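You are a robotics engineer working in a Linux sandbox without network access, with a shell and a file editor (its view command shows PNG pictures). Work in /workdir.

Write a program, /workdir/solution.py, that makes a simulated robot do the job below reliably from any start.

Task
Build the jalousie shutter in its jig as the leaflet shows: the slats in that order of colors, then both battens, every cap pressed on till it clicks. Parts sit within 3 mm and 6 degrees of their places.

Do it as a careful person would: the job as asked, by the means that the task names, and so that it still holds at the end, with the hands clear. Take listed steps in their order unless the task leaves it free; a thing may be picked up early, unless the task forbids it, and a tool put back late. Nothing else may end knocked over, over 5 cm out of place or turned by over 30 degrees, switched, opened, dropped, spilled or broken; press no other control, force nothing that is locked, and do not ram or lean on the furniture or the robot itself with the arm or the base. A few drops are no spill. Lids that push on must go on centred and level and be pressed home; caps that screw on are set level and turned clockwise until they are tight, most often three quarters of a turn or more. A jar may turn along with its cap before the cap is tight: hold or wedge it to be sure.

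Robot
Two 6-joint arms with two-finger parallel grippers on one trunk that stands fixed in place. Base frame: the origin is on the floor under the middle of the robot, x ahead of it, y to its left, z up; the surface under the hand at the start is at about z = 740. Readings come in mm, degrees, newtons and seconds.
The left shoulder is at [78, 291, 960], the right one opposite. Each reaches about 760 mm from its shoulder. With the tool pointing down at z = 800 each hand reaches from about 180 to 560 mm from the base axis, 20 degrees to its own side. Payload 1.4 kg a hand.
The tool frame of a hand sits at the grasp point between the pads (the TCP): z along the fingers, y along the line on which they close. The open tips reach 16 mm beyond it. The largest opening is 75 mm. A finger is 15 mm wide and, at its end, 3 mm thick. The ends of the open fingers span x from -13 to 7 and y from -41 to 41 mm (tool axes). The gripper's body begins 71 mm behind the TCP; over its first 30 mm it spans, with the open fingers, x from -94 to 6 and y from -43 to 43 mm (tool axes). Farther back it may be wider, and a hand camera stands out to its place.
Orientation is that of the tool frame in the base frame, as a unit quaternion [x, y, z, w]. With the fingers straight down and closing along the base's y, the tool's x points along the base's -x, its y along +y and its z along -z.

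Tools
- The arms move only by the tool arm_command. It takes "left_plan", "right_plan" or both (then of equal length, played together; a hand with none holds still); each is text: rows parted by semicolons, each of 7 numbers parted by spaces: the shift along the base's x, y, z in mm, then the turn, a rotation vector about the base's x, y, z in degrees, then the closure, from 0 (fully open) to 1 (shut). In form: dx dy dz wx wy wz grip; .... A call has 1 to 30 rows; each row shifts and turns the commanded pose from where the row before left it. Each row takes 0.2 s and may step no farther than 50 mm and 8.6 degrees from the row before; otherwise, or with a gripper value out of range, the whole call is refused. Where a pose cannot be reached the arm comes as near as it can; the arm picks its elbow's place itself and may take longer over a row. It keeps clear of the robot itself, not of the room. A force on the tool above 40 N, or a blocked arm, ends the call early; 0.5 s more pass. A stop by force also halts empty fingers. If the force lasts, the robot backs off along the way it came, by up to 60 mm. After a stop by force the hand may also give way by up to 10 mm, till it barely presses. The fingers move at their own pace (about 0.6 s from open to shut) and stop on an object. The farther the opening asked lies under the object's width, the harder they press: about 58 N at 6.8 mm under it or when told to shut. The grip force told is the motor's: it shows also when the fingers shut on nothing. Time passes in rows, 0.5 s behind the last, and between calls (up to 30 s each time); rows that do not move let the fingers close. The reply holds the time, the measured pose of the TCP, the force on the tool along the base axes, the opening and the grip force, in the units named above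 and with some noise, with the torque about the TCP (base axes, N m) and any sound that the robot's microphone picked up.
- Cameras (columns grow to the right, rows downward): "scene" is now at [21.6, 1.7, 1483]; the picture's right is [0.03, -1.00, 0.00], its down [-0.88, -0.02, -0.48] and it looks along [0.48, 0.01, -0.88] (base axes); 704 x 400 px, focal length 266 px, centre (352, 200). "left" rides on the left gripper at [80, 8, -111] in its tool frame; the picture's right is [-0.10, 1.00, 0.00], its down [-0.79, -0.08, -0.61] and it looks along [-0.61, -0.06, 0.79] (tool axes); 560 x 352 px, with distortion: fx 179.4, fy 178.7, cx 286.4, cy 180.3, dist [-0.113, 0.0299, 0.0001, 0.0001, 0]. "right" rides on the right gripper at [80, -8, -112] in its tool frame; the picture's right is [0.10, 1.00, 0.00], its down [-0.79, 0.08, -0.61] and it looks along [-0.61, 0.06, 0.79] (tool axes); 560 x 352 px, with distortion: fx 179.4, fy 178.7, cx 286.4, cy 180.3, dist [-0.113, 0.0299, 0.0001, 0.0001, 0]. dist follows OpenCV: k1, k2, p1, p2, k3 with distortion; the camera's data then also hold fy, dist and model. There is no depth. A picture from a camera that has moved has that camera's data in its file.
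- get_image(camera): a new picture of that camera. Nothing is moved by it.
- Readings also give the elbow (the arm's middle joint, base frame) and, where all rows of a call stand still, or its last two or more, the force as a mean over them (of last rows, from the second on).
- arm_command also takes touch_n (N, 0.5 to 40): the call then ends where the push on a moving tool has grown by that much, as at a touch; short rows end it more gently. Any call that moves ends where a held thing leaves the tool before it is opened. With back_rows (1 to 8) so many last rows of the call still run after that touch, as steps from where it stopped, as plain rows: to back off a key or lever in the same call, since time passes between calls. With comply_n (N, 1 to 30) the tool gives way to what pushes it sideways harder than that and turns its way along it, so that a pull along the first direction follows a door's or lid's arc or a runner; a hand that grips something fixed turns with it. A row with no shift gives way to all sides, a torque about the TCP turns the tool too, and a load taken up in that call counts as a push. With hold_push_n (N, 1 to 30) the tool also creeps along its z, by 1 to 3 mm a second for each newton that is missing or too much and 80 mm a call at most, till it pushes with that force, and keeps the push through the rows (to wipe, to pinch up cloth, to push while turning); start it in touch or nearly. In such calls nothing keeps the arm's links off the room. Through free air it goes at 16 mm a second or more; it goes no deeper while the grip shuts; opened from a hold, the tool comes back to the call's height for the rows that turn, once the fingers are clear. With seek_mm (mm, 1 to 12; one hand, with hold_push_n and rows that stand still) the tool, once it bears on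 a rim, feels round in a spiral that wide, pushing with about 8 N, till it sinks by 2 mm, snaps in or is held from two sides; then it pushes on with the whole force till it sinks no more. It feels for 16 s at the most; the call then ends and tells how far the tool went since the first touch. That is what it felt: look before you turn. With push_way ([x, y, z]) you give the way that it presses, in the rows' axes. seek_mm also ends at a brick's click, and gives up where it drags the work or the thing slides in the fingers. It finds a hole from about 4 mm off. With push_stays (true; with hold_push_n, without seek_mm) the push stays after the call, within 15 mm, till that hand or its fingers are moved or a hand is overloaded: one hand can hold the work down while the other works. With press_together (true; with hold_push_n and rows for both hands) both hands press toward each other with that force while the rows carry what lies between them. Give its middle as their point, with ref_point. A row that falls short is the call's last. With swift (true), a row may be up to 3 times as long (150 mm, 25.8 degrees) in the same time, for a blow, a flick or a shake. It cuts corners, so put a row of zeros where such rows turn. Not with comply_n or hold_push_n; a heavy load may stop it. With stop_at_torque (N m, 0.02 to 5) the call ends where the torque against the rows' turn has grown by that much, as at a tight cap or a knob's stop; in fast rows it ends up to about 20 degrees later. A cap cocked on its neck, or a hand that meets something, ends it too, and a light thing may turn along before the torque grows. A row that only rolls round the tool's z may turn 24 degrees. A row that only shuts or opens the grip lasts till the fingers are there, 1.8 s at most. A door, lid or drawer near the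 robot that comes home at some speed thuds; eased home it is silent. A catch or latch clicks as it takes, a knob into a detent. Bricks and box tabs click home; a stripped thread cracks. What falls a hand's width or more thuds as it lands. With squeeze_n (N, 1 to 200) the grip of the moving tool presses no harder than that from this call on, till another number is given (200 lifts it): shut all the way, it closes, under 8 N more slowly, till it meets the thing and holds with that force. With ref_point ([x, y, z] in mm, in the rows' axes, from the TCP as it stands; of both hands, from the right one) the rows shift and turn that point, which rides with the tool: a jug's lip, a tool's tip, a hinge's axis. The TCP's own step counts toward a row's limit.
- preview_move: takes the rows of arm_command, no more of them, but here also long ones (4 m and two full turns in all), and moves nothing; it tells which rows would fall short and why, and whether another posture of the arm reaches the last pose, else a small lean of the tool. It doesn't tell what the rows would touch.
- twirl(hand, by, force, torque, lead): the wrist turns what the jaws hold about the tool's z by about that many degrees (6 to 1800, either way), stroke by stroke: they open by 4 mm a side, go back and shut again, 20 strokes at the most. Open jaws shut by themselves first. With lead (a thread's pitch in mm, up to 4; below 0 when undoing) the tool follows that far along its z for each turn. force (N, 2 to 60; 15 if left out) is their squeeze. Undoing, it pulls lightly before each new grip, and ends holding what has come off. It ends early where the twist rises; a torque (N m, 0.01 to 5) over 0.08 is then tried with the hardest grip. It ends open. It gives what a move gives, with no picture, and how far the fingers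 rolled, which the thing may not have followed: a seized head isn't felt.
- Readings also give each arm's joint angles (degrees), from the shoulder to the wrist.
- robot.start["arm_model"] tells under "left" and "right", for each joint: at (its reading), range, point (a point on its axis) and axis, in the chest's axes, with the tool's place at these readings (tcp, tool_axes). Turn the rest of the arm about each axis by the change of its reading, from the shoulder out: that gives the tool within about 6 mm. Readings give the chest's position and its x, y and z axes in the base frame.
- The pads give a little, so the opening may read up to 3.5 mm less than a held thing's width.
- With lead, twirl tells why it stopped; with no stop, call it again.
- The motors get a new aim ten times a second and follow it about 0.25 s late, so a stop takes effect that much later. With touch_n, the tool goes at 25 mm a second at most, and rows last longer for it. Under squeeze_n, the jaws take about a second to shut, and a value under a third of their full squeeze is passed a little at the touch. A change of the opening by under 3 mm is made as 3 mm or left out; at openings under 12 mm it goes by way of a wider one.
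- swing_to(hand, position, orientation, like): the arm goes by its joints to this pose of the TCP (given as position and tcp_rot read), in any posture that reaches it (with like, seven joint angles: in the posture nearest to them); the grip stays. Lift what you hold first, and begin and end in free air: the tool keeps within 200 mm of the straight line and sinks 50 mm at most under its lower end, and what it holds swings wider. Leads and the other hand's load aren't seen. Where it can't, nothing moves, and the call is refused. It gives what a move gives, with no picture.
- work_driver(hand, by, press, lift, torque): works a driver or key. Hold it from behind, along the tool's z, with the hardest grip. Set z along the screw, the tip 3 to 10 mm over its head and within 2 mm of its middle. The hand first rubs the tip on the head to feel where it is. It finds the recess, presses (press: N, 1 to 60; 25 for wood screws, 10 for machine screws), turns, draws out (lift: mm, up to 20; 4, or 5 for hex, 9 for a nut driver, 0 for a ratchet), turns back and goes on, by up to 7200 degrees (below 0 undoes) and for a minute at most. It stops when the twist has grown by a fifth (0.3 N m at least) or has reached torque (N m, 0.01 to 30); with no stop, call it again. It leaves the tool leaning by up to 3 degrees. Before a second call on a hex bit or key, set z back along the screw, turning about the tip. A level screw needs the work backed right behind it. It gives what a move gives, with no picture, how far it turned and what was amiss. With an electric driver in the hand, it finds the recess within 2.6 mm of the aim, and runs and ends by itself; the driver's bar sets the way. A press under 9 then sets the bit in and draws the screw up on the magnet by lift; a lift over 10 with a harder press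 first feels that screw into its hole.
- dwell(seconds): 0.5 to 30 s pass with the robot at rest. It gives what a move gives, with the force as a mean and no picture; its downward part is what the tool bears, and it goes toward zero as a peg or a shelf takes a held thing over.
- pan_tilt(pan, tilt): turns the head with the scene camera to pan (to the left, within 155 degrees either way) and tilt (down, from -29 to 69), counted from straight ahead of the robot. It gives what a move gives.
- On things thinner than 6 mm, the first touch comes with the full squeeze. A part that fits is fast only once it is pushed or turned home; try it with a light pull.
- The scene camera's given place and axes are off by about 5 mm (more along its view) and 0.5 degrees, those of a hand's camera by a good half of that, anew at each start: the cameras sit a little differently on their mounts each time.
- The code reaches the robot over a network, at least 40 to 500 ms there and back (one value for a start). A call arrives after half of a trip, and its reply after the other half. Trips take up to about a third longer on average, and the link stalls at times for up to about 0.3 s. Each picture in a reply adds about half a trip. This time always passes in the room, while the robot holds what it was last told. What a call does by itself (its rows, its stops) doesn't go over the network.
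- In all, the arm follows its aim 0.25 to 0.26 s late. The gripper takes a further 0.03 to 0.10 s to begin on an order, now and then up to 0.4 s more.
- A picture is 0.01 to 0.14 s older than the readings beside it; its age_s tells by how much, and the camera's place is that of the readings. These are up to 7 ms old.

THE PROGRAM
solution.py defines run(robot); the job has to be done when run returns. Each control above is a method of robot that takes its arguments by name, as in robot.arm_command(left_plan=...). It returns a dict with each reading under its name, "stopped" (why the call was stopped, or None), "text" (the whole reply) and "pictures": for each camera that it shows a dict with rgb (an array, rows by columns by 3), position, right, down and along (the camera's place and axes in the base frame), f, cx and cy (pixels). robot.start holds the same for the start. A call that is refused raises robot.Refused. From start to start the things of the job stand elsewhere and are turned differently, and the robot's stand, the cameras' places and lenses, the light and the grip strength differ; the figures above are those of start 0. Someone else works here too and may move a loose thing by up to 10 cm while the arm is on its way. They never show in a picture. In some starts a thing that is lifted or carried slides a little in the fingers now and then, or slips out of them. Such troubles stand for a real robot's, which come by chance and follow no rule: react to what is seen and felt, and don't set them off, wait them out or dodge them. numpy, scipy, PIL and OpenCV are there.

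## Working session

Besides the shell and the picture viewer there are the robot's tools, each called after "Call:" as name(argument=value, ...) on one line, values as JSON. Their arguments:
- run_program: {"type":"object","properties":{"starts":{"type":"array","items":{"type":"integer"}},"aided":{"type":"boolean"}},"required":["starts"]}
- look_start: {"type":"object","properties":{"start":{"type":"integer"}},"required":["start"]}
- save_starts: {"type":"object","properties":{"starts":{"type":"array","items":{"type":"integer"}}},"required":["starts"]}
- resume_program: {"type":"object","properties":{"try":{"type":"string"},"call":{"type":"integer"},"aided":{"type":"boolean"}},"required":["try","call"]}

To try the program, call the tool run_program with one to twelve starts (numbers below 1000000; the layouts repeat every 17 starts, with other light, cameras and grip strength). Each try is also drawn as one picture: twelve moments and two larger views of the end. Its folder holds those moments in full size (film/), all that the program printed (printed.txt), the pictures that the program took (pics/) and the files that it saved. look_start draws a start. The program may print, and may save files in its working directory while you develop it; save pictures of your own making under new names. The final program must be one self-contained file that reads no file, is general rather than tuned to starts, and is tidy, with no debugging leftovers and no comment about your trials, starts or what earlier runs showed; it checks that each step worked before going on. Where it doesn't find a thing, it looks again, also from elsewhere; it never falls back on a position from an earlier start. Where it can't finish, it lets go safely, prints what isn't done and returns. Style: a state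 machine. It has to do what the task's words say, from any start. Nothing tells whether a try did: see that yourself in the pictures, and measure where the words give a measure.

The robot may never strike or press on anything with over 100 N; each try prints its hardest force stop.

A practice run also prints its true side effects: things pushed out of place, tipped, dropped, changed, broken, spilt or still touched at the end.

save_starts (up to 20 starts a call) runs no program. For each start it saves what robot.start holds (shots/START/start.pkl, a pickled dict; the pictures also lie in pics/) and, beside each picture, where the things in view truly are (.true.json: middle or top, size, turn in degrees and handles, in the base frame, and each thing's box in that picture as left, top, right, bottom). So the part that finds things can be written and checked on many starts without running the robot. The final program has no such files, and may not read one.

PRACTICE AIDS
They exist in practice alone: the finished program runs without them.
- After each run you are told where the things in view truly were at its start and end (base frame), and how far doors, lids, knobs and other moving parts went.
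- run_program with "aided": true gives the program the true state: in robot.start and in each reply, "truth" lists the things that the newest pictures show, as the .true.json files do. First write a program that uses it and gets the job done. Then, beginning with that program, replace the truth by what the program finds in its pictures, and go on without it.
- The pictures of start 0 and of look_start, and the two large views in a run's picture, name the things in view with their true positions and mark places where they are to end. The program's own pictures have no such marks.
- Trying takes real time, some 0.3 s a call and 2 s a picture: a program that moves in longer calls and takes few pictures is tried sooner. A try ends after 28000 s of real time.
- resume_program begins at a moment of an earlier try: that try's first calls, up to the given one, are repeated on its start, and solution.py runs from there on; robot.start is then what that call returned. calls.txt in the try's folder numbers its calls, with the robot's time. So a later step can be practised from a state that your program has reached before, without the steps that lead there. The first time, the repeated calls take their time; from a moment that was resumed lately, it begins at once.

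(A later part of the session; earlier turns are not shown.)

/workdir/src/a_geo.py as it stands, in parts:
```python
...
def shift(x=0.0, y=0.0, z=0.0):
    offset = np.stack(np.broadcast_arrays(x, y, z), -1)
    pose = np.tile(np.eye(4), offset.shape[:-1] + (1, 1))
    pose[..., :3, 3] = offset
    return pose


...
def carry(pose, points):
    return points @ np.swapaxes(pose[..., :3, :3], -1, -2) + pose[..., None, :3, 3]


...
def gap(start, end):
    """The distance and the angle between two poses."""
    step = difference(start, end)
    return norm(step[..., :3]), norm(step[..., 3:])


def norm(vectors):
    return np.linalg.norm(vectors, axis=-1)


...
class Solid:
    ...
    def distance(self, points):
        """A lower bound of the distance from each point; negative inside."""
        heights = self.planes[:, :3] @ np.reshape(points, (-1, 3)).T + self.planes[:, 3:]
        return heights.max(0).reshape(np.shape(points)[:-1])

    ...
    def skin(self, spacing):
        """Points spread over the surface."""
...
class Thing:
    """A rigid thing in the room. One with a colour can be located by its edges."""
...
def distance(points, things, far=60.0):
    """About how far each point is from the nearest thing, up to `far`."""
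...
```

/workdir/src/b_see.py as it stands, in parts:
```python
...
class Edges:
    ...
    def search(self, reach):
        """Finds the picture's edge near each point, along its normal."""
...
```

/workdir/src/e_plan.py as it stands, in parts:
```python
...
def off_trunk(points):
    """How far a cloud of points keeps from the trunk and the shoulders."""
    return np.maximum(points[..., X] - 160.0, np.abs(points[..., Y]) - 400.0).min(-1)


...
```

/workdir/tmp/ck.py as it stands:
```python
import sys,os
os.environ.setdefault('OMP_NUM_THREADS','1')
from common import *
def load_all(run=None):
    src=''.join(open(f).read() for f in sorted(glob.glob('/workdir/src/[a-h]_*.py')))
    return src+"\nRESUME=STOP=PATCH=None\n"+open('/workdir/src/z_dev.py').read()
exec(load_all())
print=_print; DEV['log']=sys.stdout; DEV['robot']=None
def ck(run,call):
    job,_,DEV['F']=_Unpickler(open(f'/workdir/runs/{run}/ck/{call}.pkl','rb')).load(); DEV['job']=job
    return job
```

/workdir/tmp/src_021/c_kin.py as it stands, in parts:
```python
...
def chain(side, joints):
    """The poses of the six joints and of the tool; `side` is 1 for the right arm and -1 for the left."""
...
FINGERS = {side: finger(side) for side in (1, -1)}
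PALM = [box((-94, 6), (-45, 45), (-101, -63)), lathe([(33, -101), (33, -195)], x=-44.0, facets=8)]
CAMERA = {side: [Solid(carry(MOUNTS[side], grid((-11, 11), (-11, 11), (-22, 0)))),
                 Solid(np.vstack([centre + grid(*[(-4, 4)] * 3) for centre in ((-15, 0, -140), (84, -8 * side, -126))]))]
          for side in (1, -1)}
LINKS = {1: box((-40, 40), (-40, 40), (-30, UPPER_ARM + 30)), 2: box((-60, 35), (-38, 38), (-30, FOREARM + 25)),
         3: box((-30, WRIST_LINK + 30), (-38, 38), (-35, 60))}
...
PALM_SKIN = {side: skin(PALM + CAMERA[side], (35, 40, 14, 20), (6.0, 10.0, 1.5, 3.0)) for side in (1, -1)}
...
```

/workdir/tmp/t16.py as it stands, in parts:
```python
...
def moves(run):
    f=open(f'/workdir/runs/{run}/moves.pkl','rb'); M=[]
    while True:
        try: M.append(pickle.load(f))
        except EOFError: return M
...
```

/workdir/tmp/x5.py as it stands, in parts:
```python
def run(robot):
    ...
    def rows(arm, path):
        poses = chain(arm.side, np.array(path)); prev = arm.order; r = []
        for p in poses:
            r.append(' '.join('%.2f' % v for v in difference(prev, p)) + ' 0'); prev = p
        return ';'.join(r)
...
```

Call:
run_program(starts=[0], aided=true)

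```text
start 0: the program crashed; ended at 10 s after 4 calls; force stops 0; side effects: none; picture: runs/024_start0/film.png
truly, at the start (base frame, mm): blue slat middle [510.0, 336.0, 771.0], turned -79.0 degrees; yellow slat middle [481.0, 493.0, 771.0], turned -79.0 degrees; red slat middle [503.0, 375.0, 771.0], turned -79.0 degrees; yellow slat middle [518.0, 297.0, 771.0], turned -79.0 degrees; blue slat middle [488.0, 454.0, 771.0], turned -79.0 degrees; red slat middle [495.0, 415.0, 771.0], turned -79.0 degrees; green batten middle [579.0, -150.0, 744.0], turned -6.0 degrees; green batten middle [600.0, -235.0, 744.0], turned 0.0 degrees; brass dome cap middle [488.0, -429.0, 747.0], turned -158.0 degrees; brass dome cap middle [440.0, -284.0, 747.0], turned 88.0 degrees; brass dome cap middle [265.0, -111.0, 747.0], turned -110.0 degrees; brass dome cap middle [533.0, -291.0, 747.0], turned -156.0 degrees; shutter frame middle [545.0, 80.0, 773.0], turned -90.0 degrees; slat holder middle [499.0, 395.0, 751.0], turned -79.0 degrees
truly, at the end (base frame, mm): blue slat middle [510.0, 336.0, 771.0], turned -79.0 degrees; yellow slat middle [481.0, 493.0, 771.0], turned -79.0 degrees; red slat middle [503.0, 375.0, 771.0], turned -79.0 degrees; yellow slat middle [518.0, 297.0, 771.0], turned -79.0 degrees; blue slat middle [488.0, 454.0, 771.0], turned -79.0 degrees; red slat middle [495.0, 415.0, 771.0], turned -79.0 degrees; green batten middle [579.0, -150.0, 744.0], turned -6.0 degrees; green batten middle [600.0, -235.0, 744.0], turned 0.0 degrees; brass dome cap middle [488.0, -429.0, 747.0], turned -158.0 degrees; brass dome cap middle [440.0, -284.0, 747.0], turned 88.0 degrees; brass dome cap middle [265.0, -111.0, 747.0], turned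 -110.0 degrees; brass dome cap middle [533.0, -291.0, 747.0], turned -156.0 degrees; slat holder middle [499.0, 395.0, 751.0], turned -79.0 degrees; yellow fork post middle [600.0, -725.0, 835.0], turned -90.0 degrees
Traceback (most recent call last):
  File "solution.py", line 2448, in run
    if np.abs(solve_joints(arm.side, chain(arm.side, np.array(path)))[0] - path).max() < 1: break
              ~~~~~~~~~~~~~~~~~~~~~~~~~~~~~~~~~~~~~~~~~~~~~~~~~~~~~~~~~~~^~~~~~
ValueError: operands could not be broadcast together with shapes (30,7,6) (30,6)
```

```bash
cd /workdir; sed -i 's/poses = chain(arm.side, np.array(path));/poses = chain(arm.side, np.array(path))[:, 6];/; s/chain(arm.side, np.array(path)))\[0\] - path/chain(arm.side, np.array(path))[:, 6])[0] - path/' tmp/x5.py; python3 build.py extra=tmp/x5.py; cat src/d_survey.py
```

```text
2470 lines


# ---------------------------------------------------------------- finding things

BENCH = np.array([[-380.0, -595.0], [450.0, 595.0]])
STRIPE = 10.7


def find_frame(view):
    frame = Frame(shift(560.0, 50.0, TABLE))
    sweep(view, frame, [], 260, 6.5, np.arange(-30, 31, 5))
    sweep(view, frame, [], 8, 2, np.arange(-4, 5))
    if Fit(frame, [(view, frame)], [], spread(frame, (3, 3, 1e-3, 1e-3, 1e-3, 1))).share < 0.5:
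        raise Trouble('the frame is not in sight')
    return frame


def coverage(view, slat, things):
    """How much of a standing slat's upper part shows its colour."""
    points = carry(slat.pose, grid(np.linspace(-68, 68, 12), (0,), (15, 21)))
    points = points[view.shows(points, things)]
    return np.minimum(sample(view.shade(slat.colour), view.project(points)), 1).mean() if len(points) > 6 else 0.0


class Bench:
    """All that stands on the table."""

    def __init__(self, view):
        self.frame = find_frame(view)
        self.pins, self.jig = [Pin(self.frame.pose @ shift(x, y)) for x, y in PINS], Jig(self.frame.pose)
        self.next_bench = Thing([box((-100, 700), (BENCH[0, Y] - 700, BENCH[0, Y] - 150), (0, 180))], self.frame.pose)
        self.holders, self.loose, self.fitted, self.mirages = [], [], [], []
        self.leaflet = Leaflet(self.frame.pose @ shift(220.0, 0.0, Leaflet.RAISED) @ turn(Y, Leaflet.LEAN))
        self.steady(view)
        sweep(view, self.leaflet, [self.frame], 130, 5, np.arange(-30, 31, 3), 2.0)
        sweep(view, self.leaflet, [self.frame], 8, 2, np.arange(-3, 4), 2.0)
        fit = Fit(self.leaflet, [(view, self.leaflet)], [self.frame], spread(self.leaflet, (5, 5, 2, 0.5, 1, 2)))
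        if fit.share < 0.4:
            raise Trouble('the leaflet is not in sight')

    def fixtures(self):
        return [self.frame, self.jig, self.leaflet, self.next_bench] + self.pins + self.fitted

    def landmarks(self):
        return [self.frame] + self.pins + [part for part in self.fitted if isinstance(part, Batten)]

    def add_fitted(self, part):
        self.fitted.append(part)
        if isinstance(part, Batten):
            self.frame.marks = self.frame.marks[distance(carry(self.frame.pose, self.frame.marks[:, 0]), [part]) > 1.5]

    def things(self, *without):
        return [thing for thing in self.fixtures() + self.holders + self.loose if thing not in without]

    def steady(self, view):
        """Corrects the pose of the head's camera by what it sees of the frame."""
        pairs = [(view, mark) for mark in self.landmarks()]
        best_fit(view, pairs, self.fixtures(), spread(view, (4, 4, 7, 0.4, 0.4, 0.4)), 0.8, 6)

    def take_stock(self, view):
        """Adds the loose parts that a view shows, and keeps the holder's empty pieces while it has not moved."""
        for find in (self.find_slats, self.find_battens, self.find_caps):
            self.loose += [part for part in find(view) if self.is_new(part)]
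        filled = [Holder(part.pose) for part in self.loose if isinstance(part, Slat) and part.stands()]
        if filled and self.in_holder(filled[0]):
            filled += [piece for piece in self.holders if distance(piece.place() - (0, 0, 20), filled) > 0]
        self.holders = filled or self.holders

    def in_holder(self, slat):
        return any(norm(slat.place() - piece.place()) < 12 for piece in self.holders)

    def is_new(self, part):
        return all(other.colour != part.colour or norm(other.place() - part.place()) > 20 for other in self.loose)

    def is_real(self, part):
        """Tells whether a part could lie there, and has not been looked for there in vain."""
        return (all(norm(part.place() - place) > 12 for place in self.mirages)
                and distance(carry(part.pose, part.SOLID.skin(14)), self.fixtures()).min() > -5)

    def blobs(self, view, colour, height, things):
        """Yields the places, at a height over the table, that each patch of a colour covers."""
        _, labels = cv2.connectedComponents((view.shade(colour) > 0.5).astype(np.uint8))
        rows, columns = np.nonzero(labels)
        places = view.on_level(np.c_[columns, rows], TABLE + height)
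        labels = labels[rows, columns] * (view.shows(places, things) & ~hidden(places, view.pose[:3, 3], self.fitted, 5))
        for label in np.unique(labels[labels > 0]):
            middle = carry(inverse(self.frame.pose), places[labels == label]).mean(0)[:2]
            if (BENCH[0] < middle).all() and (middle < BENCH[1]).all():
                yield places[labels == label]

    def long_blobs(self, view, colour, height):
        """Yields a pose, with its x along the patch, for each patch that is as long as a part."""
        for places in self.blobs(view, colour, height, self.fixtures()):
            if len(places) > 25:
                middle = places.mean(0)
                way = np.linalg.svd(places - middle, full_matrices=False)[2][0]
                ends = np.percentile((places - middle) @ way, (1, 99))
                if ends[1] - ends[0] > 90:
                    yield shift(*middle + way * ends.mean()) @ turn(Z, np.degrees(np.arctan2(way[Y], way[X])))

    def find_battens(self, view):
        found, things = [], self.fixtures()
        for pose in self.long_blobs(view, 'green', BATTEN_HALF[Z]):
            batten = Batten(pose)
            sweep(view, batten, things, 21, 3, np.arange(-6, 7, 2))
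            if sweep(view, batten, things, 4, 1, np.arange(-1.5, 2, 0.5)) > 0.55 and self.is_real(batten):
                found.append(batten)
        return found

    def find_slats(self, view):
        """The slats that stand in their holder, and any that lie flat."""
        candidates, found, things = [], [], self.fixtures()
        for colour in SLAT_COLOURS:
            for pose in self.long_blobs(view, colour, SLAT_STANDS):
                candidates.append(Slat(pose, colour))
            for pose in self.long_blobs(view, colour, SLAT_HALF[Y]):
                candidates.append(Slat(pose @ turn(X, 90.0), colour))
        for slat in candidates:
            sweep(view, slat, things, 40, 4, np.arange(-24, 25, 4))
        scores = np.array([sweep(view, slat, things, 4, 1, np.arange(-3, 4)) for slat in candidates])
        scores += [0.3 * self.in_holder(slat) for slat in candidates]
        for index in np.argsort(-scores)[:(scores > 0.45).sum()]:
            slat = candidates[index]
            behind = view.on_level(view.project(slat.place()[None]), TABLE)
            if self.is_real(slat) and not hidden(behind, view.pose[:3, 3], found, 8)[0]:
                found += [slat] + (self.neighbours(view, slat) if slat.stands() else [])
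        return [slat for index, slat in enumerate(found)
                if all(norm(slat.place() - other.place()) > 25 for other in found[:index])]

    def neighbours(self, view, first):
        """The slats in the other slots of the holder."""
        found, things = [], self.fixtures()
        for slot in range(1 - len(GROOVES), len(GROOVES)):
            pose = first.pose @ shift(y=slot * HOLDER_PITCH)
            slat = max((Slat(pose, colour) for colour in SLAT_COLOURS), key=lambda slat: coverage(view, slat, things))
            if slot and coverage(view, slat, things) > 0.6:
                found.append(slat)
        return found

    def find_caps(self, view):
        """The caps on the table, the clearest first."""
        found, things = [], self.things()
        for places in self.blobs(view, 'brass', CAP_HEIGHT / 2, things):
            if len(places) >= 3 and np.ptp(places, axis=0).max() < 45:
                cap = Cap(shift(*places.mean(0)))
                score = sweep(view, cap, things, 6, 1.5, width=1.5)
                if score > 0.55 and distance(cap.place(), things) > CAP_RADIUS - 2 and self.is_real(cap):
                    found.append((score, cap))
        return [cap for _, cap in sorted(found, key=lambda candidate: -candidate[0])]

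    def read_order(self, view):
        """How much the leaflet's view from above speaks for each colour in each groove, counted from the right."""
        spots = carry(self.leaflet.pose, grid((0,), np.arange(-208.0, -98.0), np.arange(54.0, 72.0, 2)))
        if not view.shows(spots, [self.frame]).all():
            return np.zeros((len(GROOVES), len(SLAT_COLOURS)))
        profile = sample(view.rgb, view.project(spots).reshape(110, -1, 2)).mean(1)
        first = np.convolve(profile.min(1), np.ones(round(len(GROOVES) * STRIPE)), 'valid').argmin()
        red, green, blue = profile[np.round(first + STRIPE * (np.arange(len(GROOVES)) + 0.5)).astype(int)].T
        return np.c_[red - 1.3 * green + 0.3 * blue, 0.7 * (green - blue), 1.2 * (blue - red) + 15]
```

Call:
run_program(starts=[0], aided=true)

```text
start 0: the program ran to its end; ended at 93 s after 324 calls; force stops 0; side effects: none; picture: runs/025_start0/film.png
truly, at the start (base frame, mm): blue slat middle [510.0, 336.0, 771.0], turned -79.0 degrees; yellow slat middle [481.0, 493.0, 771.0], turned -79.0 degrees; red slat middle [503.0, 375.0, 771.0], turned -79.0 degrees; yellow slat middle [518.0, 297.0, 771.0], turned -79.0 degrees; blue slat middle [488.0, 454.0, 771.0], turned -79.0 degrees; red slat middle [495.0, 415.0, 771.0], turned -79.0 degrees; green batten middle [579.0, -150.0, 744.0], turned -6.0 degrees; green batten middle [600.0, -235.0, 744.0], turned 0.0 degrees; brass dome cap middle [488.0, -429.0, 747.0], turned -158.0 degrees; brass dome cap middle [440.0, -284.0, 747.0], turned 88.0 degrees; brass dome cap middle [265.0, -111.0, 747.0], turned -110.0 degrees; brass dome cap middle [533.0, -291.0, 747.0], turned -156.0 degrees; shutter frame middle [545.0,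 80.0, 773.0], turned -90.0 degrees; slat holder middle [499.0, 395.0, 751.0], turned -79.0 degrees
truly, at the end (base frame, mm): blue slat middle [510.0, 336.0, 771.0], turned -79.0 degrees; yellow slat middle [481.0, 493.0, 771.0], turned -79.0 degrees; red slat middle [503.0, 375.0, 771.0], turned -79.0 degrees; yellow slat middle [518.0, 297.0, 771.0], turned -79.0 degrees; blue slat middle [488.0, 454.0, 771.0], turned -79.0 degrees; red slat middle [495.0, 415.0, 771.0], turned -79.0 degrees; green batten middle [579.0, -150.0, 744.0], turned -6.0 degrees; green batten middle [600.0, -235.0, 744.0], turned 0.0 degrees; brass dome cap middle [488.0, -429.0, 747.0], turned -158.0 degrees; brass dome cap middle [440.0, -284.0, 747.0], turned 88.0 degrees; brass dome cap middle [265.0, -111.0, 747.0], turned -110.0 degrees; brass dome cap middle [533.0, -291.0, 747.0], turned -156.0 degrees; slat holder middle [499.0, 395.0, 751.0], turned -79.0 degrees; yellow fork post middle [600.0, -725.0, 835.0], turned -90.0 degrees
left hand would fall short: row 25, 26, 27, 28, 29, 30 (row 25: the arm would meet the robot's body; short by 15.0 mm and 3.0 degrees; no clear posture reaches the last pose from here)
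every row is in reach
```

```bash
cd /workdir/tmp; cat > t54.py <<'EOF'
exec(open('ck.py').read())
out,out2=pickle.load(open('/workdir/runs/025_start0/prev.pkl','rb'))
names=['f1','f2','palm','cam','L1','L2','L3']
def body(side,q,op=37.5):
    fr=chain(side,np.array(q,float))
    th=[Thing(FINGERS[s],fr[6]@shift(y=s*op)) for s in (1,-1)]+[Thing(PALM,fr[6]),Thing(CAMERA[side],fr[6])]+[Thing([s],fr[j]) for j,s in LINKS.items()]
    return th,fr
import collections
print(collections.Counter(re.sub(r'[\d., ]+',' ',t)[:110] for _,_,t in out))
rows=[]
for name,path,t in out:
    m=re.search(r"row (\d+): the arm would meet the robot's body",t)
    if m:
        q=path[int(m[1])-1]; side=1 if name=='right' else -1
        fr=chain(side,q); P=fr[:,:3,3]*(1,-side,1)
        rows.append(np.r_[q,P[2],P[3],P[6]])
rows=np.array(rows)
for r in rows[np.argsort(rows[:,0])][::2]: print(r.round().astype(int))
EOF
OMP_NUM_THREADS=1 python3 t54.py
```

```text
Counter({"left hand would fall short: row (row : the arm would meet the robot's body; short by mm and degrees; no clear ": 42, "right hand would fall short: row (row : the arm would meet the robot's body; short by mm and degrees; no clear": 41, 'every row is in reach': 13, 'right hand would fall short: row (row : the arm would meet the other arm; short by mm and degrees; no clear po': 12, 'left hand would fall short: row (row : the arm would meet the other arm; short by mm and degrees; no clear pos': 11, 'right hand would fall short: row (row : the arm would meet the other arm; short by mm and degrees; another pos': 1})
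[   9   22  128   74  109   21  179  282 1204  351  256 1021  165  323  879]
[   9   25  126   73   91   36  189  281 1200  358  255 1014  163  260  866]
[  30   67  116   64  108  -29  288  169 1063  330  144  816  174  318  763]
[  30   39  140   49  136  -48  220  207 1166  277  175  922  226  369  832]
[  36   34  136   19   56  -52  198  202 1178  278  144  946  188  130  722]
[  43   45   99   65   44  -70  211  157 1145  350   26  980  198   44  798]
[  45   51  117   25   47  -76  219  141 1126  297   62  900  197   46  683]
[  47   79  132  -39  103   39  250   95 1009  199  150  768  205  157  523]
[  49   25  109   66   68  -52  146  200 1199  288   35 1073  195   96  856]
[  51   71  133  -10  100  -36  229   90 1045  201  124  797  186  229  579]
[  53   37  113   10   94   57  167  158 1171  272   19  989  289  -45  753]
[  56   47  111   51  102  -74  180  125 1142  264    3  938  259  145  745]
[  57   78  115  -17   58   73  211   66 1014  211   65  762  106   -1  569]
[  60   77  118    7  134   21  199   60 1019  196   65  767  228  218  594]
[  62   48  124    5  136    5  163  111 1137  207   29  903  293  117  709]
[  62   67  117  -26  143  -88  181   67 1065  203   26  817  369   52  688]
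[  64   63  118  -15  132  -55  172   70 1079  196   20  833  327   65  658]
[  66   74   59   15   82   86  173   51 1033  263 -150  909  251 -285  709]
[  67   47  111   13   85  -43  142  104 1141  200  -34  937  217  -36  693]
[  68   68  105   -8  101   13  161   56 1061  197  -30  826  226  -46  585]
[  68   62   85  -34   61   15  154   65 1084  222 -105  912  207 -307  790]
[  70   73   37   57   73  -35  154   44 1037  241 -191 1008  226 -216  766]
[  70    7  138   20   21   55   78  250 1222  142   72 1055  -15   14  952]
[  70   75   70  -45  108   85  153   41 1027  216 -137  859  306 -360  811]
[  71   76   85    0  107   99  149   38 1022  193  -90  809  227 -170  579]
[  72   41  132  -51  138  -87  120  116 1159  148   32  923  332  -42  839]
[  72   46   88  -10  109   35  125  100 1143  192 -107 1015  276 -267  851]
[  73   73   35   55   78   66  139   39 1038  211 -202 1021  156 -271  798]
[  75   68   45   39  135   96  128   44 1058  192 -196 1016  304 -279  822]
[  77   25  108    4   91   58   90  170 1198  140  -43 1073  140 -190  878]
[  79   77   32   61  157   91  112   27 1017  159 -220  994  299 -226  819]
[  81   26  132    6  145   -8   81  167 1198  104   21  993  243   39  824]
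[  84    0   66   79   57   66   62  278 1224   84   80 1379  -29  -29 1212]
[  84   64   66  -26  122   -5   87   45 1077  110 -180  965  221 -365  869]
[  88   16   40   21   62   34   64  208 1214   71   39 1401  -20 -177 1412]
[  89   18   44  -20  102   11   61  198 1211   63   11 1380   91 -181 1527]
[  92    6  116    7   38  -27   59  254 1223   51   14 1145  -71 -109  995]
[  96   13  106  -10  148   50   52  221 1217   26  -22 1151  130 -205 1063]
[  99   10  125  -52   73  -14   50  234 1220   18   22 1088  -56 -210 1072]
[ 100    3  110  -35  141    8   55  268 1224   13   23 1183  104 -185 1181]
[ 100   41   68   79   64  -63   25  110 1160  -20 -137 1138  -47  -78  902]
[ 102   31   48   63  145  -90   27  148 1186  -22  -77 1291  119 -191 1187]
```

```bash
cd /workdir/tmp; cat >> t54.py <<'EOF'
print('-----')
def pts(side,q):
    th,fr=body(side,q); return [np.vstack([carry(a.pose,s.skin(15)) for s in a.solids]) for a in th]
good=[];bad=[]
for name,path,t in out:
    side=1 if name=='right' else -1
    m=re.search(r"row (\d+): the arm would meet the (robot's body|other)",t)
    k=int(m[1])-1 if m else 30
    if k>0: good.append([p*(1,-side,1) for p in pts(side,path[k-1])])
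    if m and m[2]!='other': bad.append(([p*(1,-side,1) for p in pts(side,path[k])],path[k]))
def clear(P,front,half):
    hand=np.vstack(P[:4]); links=np.vstack(P[4:])
    return off_trunk(hand), np.maximum(links[:,0]-front,np.abs(links[:,1])-half).min()
res=[(clear(P,130,170),q.round()) for P,q in bad]
for (h,l),q in sorted(res,key=lambda r:-min(r[0])): 
    if h>0: print(round(h),round(l),q)
print('good',sorted(round(clear(P,130,170)[1]) for P in good))
EOF
OMP_NUM_THREADS=1 python3 t54.py | sed -n '/-----/,$p'
```

```text
-----
14 -31 [ 62.  67. 117. -26. 143. -88.]
2 -34 [ 64.  63. 118. -15. 132. -55.]
2 -50 [ 71.  56. 107. -33. 156.  34.]
good [-155, -151, -146, -144, -142, -139, -139, -136, -136, -129, -124, -124, -123, -122, -120, -115, -101, -100, -99, -93, -92, -92, -92, -92, -92, -91, -90, -88, -88, -83, -82, -81, -80, -77, -77, -76, -76, -75, -75, -75, -73, -71, -70, -69, -68, -68, -66, -64, -61, -57, -57, -56, -56, -55, -55, -53, -53, -51, -51, -50, -49, -48, -48, -48, -47, -46, -46, -46, -45, -44, -44, -44, -42, -42, -41, -41, -39, -39, -38, -36, -36, -34, -34, -33, -30, -30, -28, -27, -26, -26, -25, -22, -21, -21, -17, -14, -13, -13, -9, -6, -5, -4, -2, -1, 1, 4, 6, 7, 9, 13, 17, 23, 28, 47, 47, 48, 70, 89, 89, 89]
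```

```bash
cd /workdir/tmp; cat >> t54.py <<'EOF'
print('=====')
P=[p*(1,1,1) for p in pts(-1,[70,42,94,16,136,97])]
for n,p in zip(names,P):
    v=np.maximum(p[:,0]-130,np.abs(p[:,1])-170); print(n,v.min().round(),p[v.argmin()].round())
# boundary points: which point of the arm is deepest in, for rows where the hand is far
print('bad, by links')
for P,q in bad:
    hand=np.vstack(P[:4]); links=np.vstack(P[4:])
    vh=np.maximum(hand[:,0]-130,np.abs(hand[:,1])-170); v=np.maximum(links[:,0]-130,np.abs(links[:,1])-170)
    print(q.round().astype(int),'link',round(v.min()),links[v.argmin()].round(),'hand',round(vh.min()),hand[vh.argmin()].round())
EOF
OMP_NUM_THREADS=1 python3 t54.py | sed -n '/=====/,$p' | cut -c1-150
```

```text
=====
f1 109.0 [ 239. -108.  835.]
f2 146.0 [ 276. -185.  890.]
palm 39.0 [ 169. -114.  948.]
cam 36.0 [ 166. -188.  854.]
L1 -47.0 [  83.  120. 1098.]
L2 -46.0 [  84.  124. 1176.]
L3 19.0 [ 149.  -56. 1032.]
bad, by links
[ 89  22  35 -58 134  83] link -104 [  26.   65. 1299.] hand -140 [ -10.   -1. 1599.]
[ 72  58  90  71 134 -99] link -52 [  78.  115. 1052.] hand 4 [134. -68. 866.]
[100   3 110 -35 141   8] link -161 [ -31.   -7. 1218.] hand -145 [ -19.  -25. 1216.]
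[  9  22 128  74 109  21] link 69 [ 198.  239. 1164.] hand 68 [198. 236. 901.]
[ 51  71 133 -10 100 -36] link -8 [ 122.  160. 1027.] hand -5 [125. 164. 630.]
[91 27 73 65 52 25] link -114 [  16.  -56. 1206.] hand -158 [ -28.    3. 1096.]
[ 62  67 117 -26 143 -88] link -31 [ 99. 139. 995.] hand 44 [174.   1. 738.]
[88 16 40 21 62 34] link -98 [  32.   72. 1350.] hand -118 [  -6.  -52. 1313.]
[ 70  75  70 -45 108  85] link -48 [ 82. 119. 978.] hand 67 [ 197. -202.  846.]
[ 71  76  85   0 107  99] link -50 [  80.  118. 1005.] hand -2 [ 128. -167.  676.]
[ 53  37 113  10  94  57] link -12 [ 118.  157. 1096.] hand 28 [158. -29. 842.]
[ 30  59 108  70  36  46] link 28 [ 156.  198. 1020.] hand 7 [137.  80. 832.]
[ 79  77  32  61 157  91] link -72 [  58.   95. 1038.] hand 31 [ 148. -201.  917.]
[  9  56 119  58  88 -38] link 69 [ 198.  239. 1093.] hand 66 [191. 236. 791.]
[66 74 59 15 82 86] link -37 [  93.  131. 1041.] hand 52 [ 154. -222.  821.]
[ 73  59  98 -56 121 -97] link -54 [  76.  115. 1066.] hand 27 [ 157. -155.  882.]
[ 72  41 132 -51 138 -87] link -52 [  78.  117. 1087.] hand -3 [127. -27. 865.]
[ 36  34 136  19  56 -52] link 18 [ 148.  188. 1201.] hand 14 [144. 129. 726.]
[ 89  18  44 -20 102  11] link -106 [  24.   64. 1412.] hand -105 [  25.  -20. 1423.]
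[ 99  30  91  23 139 -71] link -159 [ -29.  -11. 1192.] hand -83 [ -15.  -87. 1064.]
[73 73 35 55 78 66] link -55 [ 75. 112. 986.] hand 24 [  91. -194.  923.]
[ 99  10 125 -52  73 -14] link -156 [ -26.  -12. 1118.] hand -143 [ -13.  -24. 1111.]
[ 57  78 115 -17  58  73] link -20 [ 109.  150. 1025.] hand -65 [ 65.  43. 718.]
[100  41  68  79  64 -63] link -164 [ -34.    2. 1210.] hand -141 [-33. -29. 972.]
[ 45  65 103  74 150  50] link 3 [ 131.  173. 1041.] hand 24 [154. 180. 839.]
[ 96  20  46  34 120 -67] link -143 [ -13.  -25. 1357.] hand -118 [  -3.  -52. 1327.]
[67 73 92 21 47  5] link -41 [  89.  127. 1030.] hand -86 [ 44. -67. 646.]
[ 70   7 138  20  21  55] link -46 [  84.  122. 1115.] hand -156 [-31. -14. 978.]
[ 59  48 136 -50  90  49] link -22 [ 108.  144. 1052.] hand -21 [109.   6. 736.]
[ 63  38 130  47 148 -75] link -33 [  97.  137. 1113.] hand -2 [128.  78. 883.]
[ 74   6 126  29  90 -67] link -55 [  74.  115. 1193.] hand -54 [ 76.   3. 934.]
[ 77  25 108   4  91  58] link -64 [  66.  106. 1156.] hand -92 [ 34. -78. 920.]
[ 60  77 118   7 134  21] link -24 [106. 142. 989.] hand 9 [133. 179. 696.]
[ 70  73  37  57  73 -35] link -46 [ 84. 120. 984.] hand 41 [ 171. -205.  845.]
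[ 77  62  83  -1 143 -83] link -65 [  65.  102. 1076.] hand -1 [ 129. -166.  838.]
[ 64  63 118 -15 132 -55] link -34 [  95.  136. 1073.] hand 32 [162.  15. 764.]
[ 75  68  45  39 135  96] link -60 [  70.  108. 1003.] hand 39 [ 169. -200.  951.]
[  9  25 126  73  91  36] link 69 [ 197.  239. 1211.] hand 44 [ 174.  214. 1019.]
[ 34  38 125  38  61  54] link 22 [ 150.  192. 1042.] hand 15 [145. 120. 763.]
[ 84   8  73 -50  87 -14] link -85 [  45.   83. 1264.] hand -111 [  19.  -59. 1489.]
[ 45  65 140 -11  44 -22] link 2 [ 130.  172. 1040.] hand -63 [ 57. 107. 675.]
[ 70  69  92   8 146 -83] link -48 [ 82. 122. 995.] hand 29 [159. -87. 760.]
[ 99  16  86 -57  43  77] link -156 [ -26.  -13. 1235.] hand -127 [-124.  -43. 1196.]
[ 71  52  97 -50  54  15] link -50 [  80.  119. 1038.] hand 23 [ 141. -193.  893.]
[ 47  79 132 -39 103  39] link -1 [ 127.  169. 1006.] hand -14 [106. 156. 620.]
[ 49  25 109  66  68 -52] link -5 [ 123.  165. 1139.] hand 21 [151.  99. 862.]
[ 81  15 137 -45  83 -21] link -76 [  54.   94. 1163.] hand -74 [  55.  -96. 1014.]
[ 48  60 101  42  32 -29] link -4 [ 126.  166. 1074.] hand -12 [118.  -6. 757.]
[101  34  34 -33 152 -67] link -166 [ -36.   -3. 1240.] hand -102 [ -30.  -68. 1382.]
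[ 78  66  73   5 135  36] link -67 [  63.  102. 1045.] hand -1 [ 129. -168.  740.]
[ 66  61 106  68 135 -64] link -39 [  91.  130. 1018.] hand 11 [141.  11. 830.]
[82  7 77 -4 48 88] link -79 [  51.   91. 1316.] hand -155 [ -37.  -15. 1305.]
[84  0 66 79 57 66] link -85 [  45.   83. 1381.] hand -161 [ -31.   -8. 1173.]
[ 50  47 135  40 157  15] link -7 [ 123.  163. 1066.] hand 24 [154. 131. 839.]
[ 30  67 116  64 108 -29] link 28 [ 158.  197. 1016.] hand 30 [153. 200. 728.]
[ 67  47 111  13  85 -43] link -40 [  90.  127. 1081.] hand -2 [128. -86. 763.]
[ 71  56 107 -33 156  34] link -50 [  79.  120. 1060.] hand 32 [ 162. -103.  823.]
[ 70  67  84   7  56 -69] link -48 [  82.  120. 1050.] hand -19 [ 107. -151.  753.]
[ 68  68 105  -8 101  13] link -41 [  89.  126. 1062.] hand 5 [135.  56. 668.]
[102  31  48  63 145 -90] link -170 [ -44.    0. 1298.] hand -90 [ -33.  -80. 1247.]
[ 45  51 117  25  47 -76] link 3 [ 130.  173. 1005.] hand 25 [155.  59. 689.]
[ 62  62 120  -4  61 -45] link -30 [ 100.  139. 1076.] hand -37 [ 93. -18. 706.]
[ 72  46  88 -10 109  35] link -52 [  78.  114. 1090.] hand 15 [ 145. -177.  835.]
[ 68  31  99  23  68 -39] link -42 [  88.  126. 1170.] hand -6 [ 124. -155.  946.]
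[64 49 97 -6 99 97] link -35 [  95.  135. 1133.] hand 29 [ 159. -189.  866.]
[ 40  41 122  31  55  87] link 11 [ 140.  181. 1085.] hand 18 [148.  40. 763.]
[ 68  62  85 -34  61  15] link -43 [  87.  126. 1086.] hand 48 [ 178. -212.  838.]
[ 30  39 140  49 136 -48] link 28 [ 158.  197. 1115.] hand 65 [195. 235. 862.]
[100  25  86  23 121 -71] link -162 [ -32.   -5. 1235.] hand -84 [ -11.  -86. 1115.]
[ 54  58  93  66  83 -19] link -14 [ 115.  156. 1065.] hand 20 [150.  98. 748.]
[ 43  45  99  65  44 -70] link 6 [ 136.  173. 1111.] hand 29 [159.  57. 814.]
[ 56  47 111  51 102 -74] link -16 [ 112.  154. 1052.] hand 27 [157.  93. 792.]
[ 81  26 132   6 145  -8] link -76 [  54.   94. 1142.] hand -65 [ 65.  -5. 911.]
[ 86  39 108 -16 145 -47] link -94 [  36.   76. 1175.] hand -66 [ 64. -94. 931.]
[ 56  58 104  32 116  17] link -18 [ 111.  152. 1086.] hand 28 [158. 117. 791.]
[ 52  60 104   0  39  33] link -10 [ 120.  159. 1009.] hand 29 [159.  36. 802.]
[ 96  13 106 -10 148  50] link -143 [ -13.  -26. 1140.] hand -119 [   9.  -51. 1114.]
[ 69  36 126  24 131 -63] link -46 [  84.  123. 1212.] hand -8 [122.  16. 887.]
[ 92   6 116   7  38 -27] link -119 [  11.  -49. 1088.] hand -149 [ -46.  -21. 1022.]
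[ 84  64  66 -26 122  -5] link -87 [  43.   82. 1050.] hand 39 [ 120. -209.  936.]
[ 61  35 138   0 137 -97] link -28 [ 101.  142. 1117.] hand 16 [146.  70. 869.]
[ 62  48 124   5 136   5] link -29 [ 101.  140. 1136.] hand 29 [159. 145. 792.]
[ 19  49 126  71 126 -65] link 47 [ 176.  217. 1031.] hand 70 [191. 240. 844.]
```

```bash
cd /workdir/tmp; cat > t55.py <<'EOF'
exec(open('t54.py').read().split('import collections')[0])
import collections
print(collections.Counter(re.sub(r'[\d., ]+',' ',t)[:100] for _,t in out2))
def dist(l,r):
    R,fr=body(1,r); L,fl=body(-1,l)
    D=np.zeros((7,7))
    for i,a in enumerate(R):
        pts=np.vstack([carry(a.pose,s.skin(12)) for s in a.solids])
        for j,b in enumerate(L): D[i,j]=distance(pts,[b],120).min()
    for j,b in enumerate(L):
        pts=np.vstack([carry(b.pose,s.skin(12)) for s in b.solids])
        for i,a in enumerate(R): D[i,j]=min(D[i,j],distance(pts,[a],120).min())
    return D
res=collections.defaultdict(list)
for ps,t in out2:
    ks=[int(k) for k in re.findall(r"row (\d+): the arm would meet the other",t)]
    if not ks or min(ks)<8: continue
    k=min(ks)-1
    D=dist(ps[0][k],ps[1][k]); i,j=np.unravel_index(D.argmin(),D.shape)
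    key=tuple(sorted((names[i].strip('12') if i<2 else names[i],names[j].strip('12') if j<2 else names[j])))
    res[key].append(round(D.min()))
for k,v in res.items(): print(k,sorted(v))
EOF
OMP_NUM_THREADS=1 python3 t55.py
```

```text
Counter({'every row is in reach': 149, 'left hand would fall short: row (row : the arm would meet the other arm; short by mm and degrees; an': 32, 'right hand would fall short: row (row : the arm would meet the other arm; short by mm and degrees; a': 19})
('f', 'f') [3, 11]
('f', 'palm') [-22, -21, -19, -18, -18, -18, -18, -17, -17, -17, -16, -16, -14, -14, -6, -4]
('cam', 'palm') [-21, -15]
('L3', 'palm') [-6, -6, -4, -1, 9]
('L2', 'f') [-11]
('L3', 'f') [-13, -9, -9, -9, 0, 6, 9, 10, 16]
('L2', 'L3') [-17]
('L3', 'L3') [1, 5]
('L3', 'cam') [-12, -10]
('cam', 'f') [0]
```

```bash
cd /workdir/tmp; cat > t56.py <<'EOF'
exec(open('ck.py').read())
S=[];G=[];Q=[]
for d in sorted(glob.glob('/workdir/runs/019*')+glob.glob('/workdir/runs/02[01]*')):
    for l in open(d+'/dev.txt'):
        m=re.search(r'settled (\w+) \[(.*?)\]',l)
        if m:
            v=np.array(m[2].split(),float); S.append((round(norm(v[:3]),1),round(norm(v[3:]),1),d[14:],l[:20]))
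    with open(d+'/moves.pkl','rb') as f:
        while True:
            try: m=pickle.load(f)
            except EOFError: break
            side=1 if m['name']=='right' else -1
            a,b=gap(chain(side,m['orders'][-1])[6],chain(side,m['joints'])[6])
            G.append((round(a,1),round(b,1),d[14:],m['call'],m['state'])); Q.append(np.r_[m['joints'],off_trunk(carry(chain(side,m['joints'])[6],PALM_SKIN[side][:,:3]))])
print(len(S)); print(sorted(S)[-12:]); print(sorted(S,key=lambda s:s[1])[-6:])
print(len(G)); print(sorted(G)[-12:]); print(sorted(G,key=lambda s:s[1])[-12:])
Q=np.array(Q); print(np.percentile(Q,[0,1,50,99,100],axis=0))
EOF
OMP_NUM_THREADS=1 python3 t56.py | sed 's/np.float64//g'; cat t13.py
```

```text
1107
[((4.4), (1.4), '019_start1', '[327 848s/1307s]    '), ((4.6), (0.7), '019_start2', '[434 1104s/1664s]   '), ((4.8), (0.8), '021_start8', '[406 1191s/1863s]   '), ((5.4), (0.6), '021_start11', '[312 781s/1198s]    '), ((6.0), (0.7), '019_start2', '[280 685s/933s]     '), ((6.6), (0.7), '021_start11', '[439 1099s/1769s]   '), ((9.0), (0.2), '019_start2', '[375 960s/1443s]    '), ((10.2), (1.1), '019_start2', '[361 923s/1332s]    '), ((10.7), (1.2), '021_start8', '[446 1306s/2158s]   '), ((10.7), (1.4), '019_start2', '[368 941s/1387s]    '), ((24.2), (2.6), '019_start2', '[407 1039s/1582s]   '), ((26.3), (1.0), '019_start2', '[401 1028s/1574s]   ')]
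[((10.7), (1.2), '021_start8', '[446 1306s/2158s]   '), ((4.4), (1.4), '019_start1', '[327 848s/1307s]    '), ((10.7), (1.4), '019_start2', '[368 941s/1387s]    '), ((3.0), (1.4), '019_start5', '[427 1194s/1682s]   '), ((4.0), (1.9), '019_start2', '[487 1233s/1843s]   '), ((24.2), (2.6), '019_start2', '[407 1039s/1582s]   ')]
5992
[((67.1), (14.0), '019_start1', 433, 'press'), ((68.0), (13.9), '019_start7', 534, 'press'), ((68.6), (13.9), '021_start0', 641, 'press'), ((68.9), (13.1), '019_start3', 538, 'press'), ((69.3), (13.1), '019_start3', 518, 'press'), ((69.7), (13.6), '021_start14', 427, 'press'), ((71.4), (13.7), '019_start4', 508, 'press'), ((72.1), (13.9), '019_start9', 573, 'press'), ((73.0), (14.1), '019_start3', 395, 'press'), ((82.7), (17.5), '019_start1', 434, 'press'), ((94.5), (18.7), '019_start3', 519, 'press'), ((96.3), (18.2), '019_start3', 539, 'press')]
[((69.3), (13.1), '019_start3', 518, 'press'), ((68.9), (13.1), '019_start3', 538, 'press'), ((69.7), (13.6), '021_start14', 427, 'press'), ((71.4), (13.7), '019_start4', 508, 'press'), ((68.0), (13.9), '019_start7', 534, 'press'), ((72.1), (13.9), '019_start9', 573, 'press'), ((68.6), (13.9), '021_start0', 641, 'press'), ((67.1), (14.0), '019_start1', 433, 'press'), ((73.0), (14.1), '019_start3', 395, 'press'), ((82.7), (17.5), '019_start1', 434, 'press'), ((96.3), (18.2), '019_start3', 539, 'press'), ((94.5), (18.7), '019_start3', 519, 'press')]
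[[ -47.46  -23.65   25.38  -78.11   17.94 -110.02    0.89]
 [ -45.83   -3.76   38.62  -63.22   27.12  -90.28   17.  ]
 [  15.26   48.8    78.34   22.24   88.12    0.83  221.9 ]
 [  61.35   87.52  142.01   69.31  147.77   93.83  402.96]
 [  71.4    92.7   151.88   81.35  160.19  107.25  438.2 ]]
import os
from common import *
exec(load_src('a_geo','b_see','c_kin','d_survey','e_plan'))
class R: pass
def setup(s):
    L=survey_log(s); l=[l for l in L if l['name']=='get_image']; p=l[0]['r']['pictures']['scene']; v=View(Lens(p),camera_pose(p),[],p['rgb'])
    rob=R(); rob.start=dict(l[0]['state'],pictures={x['kw']['camera']:x['r']['pictures'][x['kw']['camera']] for x in l})
    link=Link(rob); arms=[Arm(link,'left'),Arm(link,'right')]
    b=Bench(v); b.take_stock(v)
    order=[SLAT_COLOURS[k] for k in b.read_order(v).argmax(1)]
    d=shift(*np.r_[np.round((b.frame.place()[:2]-(545,30))/50)*50+(545,30)-b.frame.place()[:2],0])
    for t in b.things(): t.pose=d@t.pose
    for a in arms: a.aim=a.joints=PARKED
    return b,arms,Planner(arms,b,np.random.default_rng(1)),order
def desc(g):
    P=g.poses[0]; pad=carry(P,PAD[None])[0]
    if g.widths[0]==9: return 'FACE'
    return 'x%.0f l%.0f r%.0f'%(pad[0],np.degrees(np.arcsin(P[0,2])),np.degrees(np.arcsin(P[2,1])))
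if __name__=='__main__':
  for s in map(int,sys.argv[1:]):
    b,arms,pl,order=setup(s); line='== %d %s %s'%(s,b.frame.place()[:2],''.join(type(p).__name__[0] for p in b.loose)); T=time.time()
    todo=berths(b.frame,order)
    for berth in todo:
        parts=[p for p in b.loose if p.colour==berth.colour][:4]; pl.spots={}; txt=''
        if berth.kind is Slat and 'S' not in os.environ: parts[0].pose=berth.home; b.loose.remove(parts[0]); b.fitted.append(parts[0]); continue
        aw=[c for c in b.loose if berth.kind is Batten and isinstance(c,Cap) and pl.fetching(c)>3.5]
        for cap in aw[:]:
            c=min(pl.picking(a,cap,pl.grips(a,Cap)).min() for a in arms)
            if c<12: txt+='FETCH(%.1f %s) '%(c,cap.place()[:2].round()); cap.pose=b.frame.pose@shift(-200,-90,7); aw.remove(cap)
        o=aw and pl.rake_grip(parts,aw)
        if aw: txt+='aw%s '%[c.place()[:2].round().tolist() for c in aw]
        if o:
            for cap in aw:
                c,_,tool,stroke=min(pl.raking(o[1],cap,o[0],o[2],1),key=lambda x:x[0],default=(np.inf,)*4)
                if np.isfinite(c): cap.pose=shift(*stroke-16*unit(stroke))@cap.pose; txt+='RAKE(%.1f %s f%.1f -> r%.0f) '%(c,stroke[:2].round(),pl.fetching(cap),norm((cap.place()-shoulder(1))[:2]))
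        o=o or pl.first_grip(parts,berth); part=o[0] if o else parts[0]
        if o is None: line+='\n   '+berth.name+' IMPOSSIBLE %s'%[p.place().round() for p in parts]; part.pose=berth.home; b.loose.remove(part); b.fitted.append(part); continue
        arm,g=o[1:]; b.loose.remove(part); arm.part,arm.grip,arm.width=part,g.poses[0],g.widths[0]; txt+=f'{arm.name[0].upper()} {desc(g)}'
        for hop in range(3):
            pc=pl.placing(arm,berth,Grips(arm.grip,arm.width,0.))[0]
            h=None if berth.kind is Cap or pc.min()<5 else (pl.hand_over(arm,berth,1) or (None if np.isfinite(pc.min()) else pl.hand_over(arm,berth,2)))
            if h is None or pc.min()<h[0]+1: txt+=' p%.1f@%s'%(pc.min(),berth.releases[pc.min(0).argmin()]); break
            arm.part=None; arm=pl.other(arm); arm.part,arm.grip,arm.width=part,h[1].poses[0],h[1].widths[0]; txt+=f' ->{arm.name[0].upper()} {desc(h[1])}'
        arm.part=None; part.pose=berth.home; b.fitted.append(part)
        line+=('\n   ' if berth.name in('slat 1',) else ' | ')+'%.0f '%g.costs[0]+txt
    print(line,'%.0fs'%(time.time()-T),flush=True)
```

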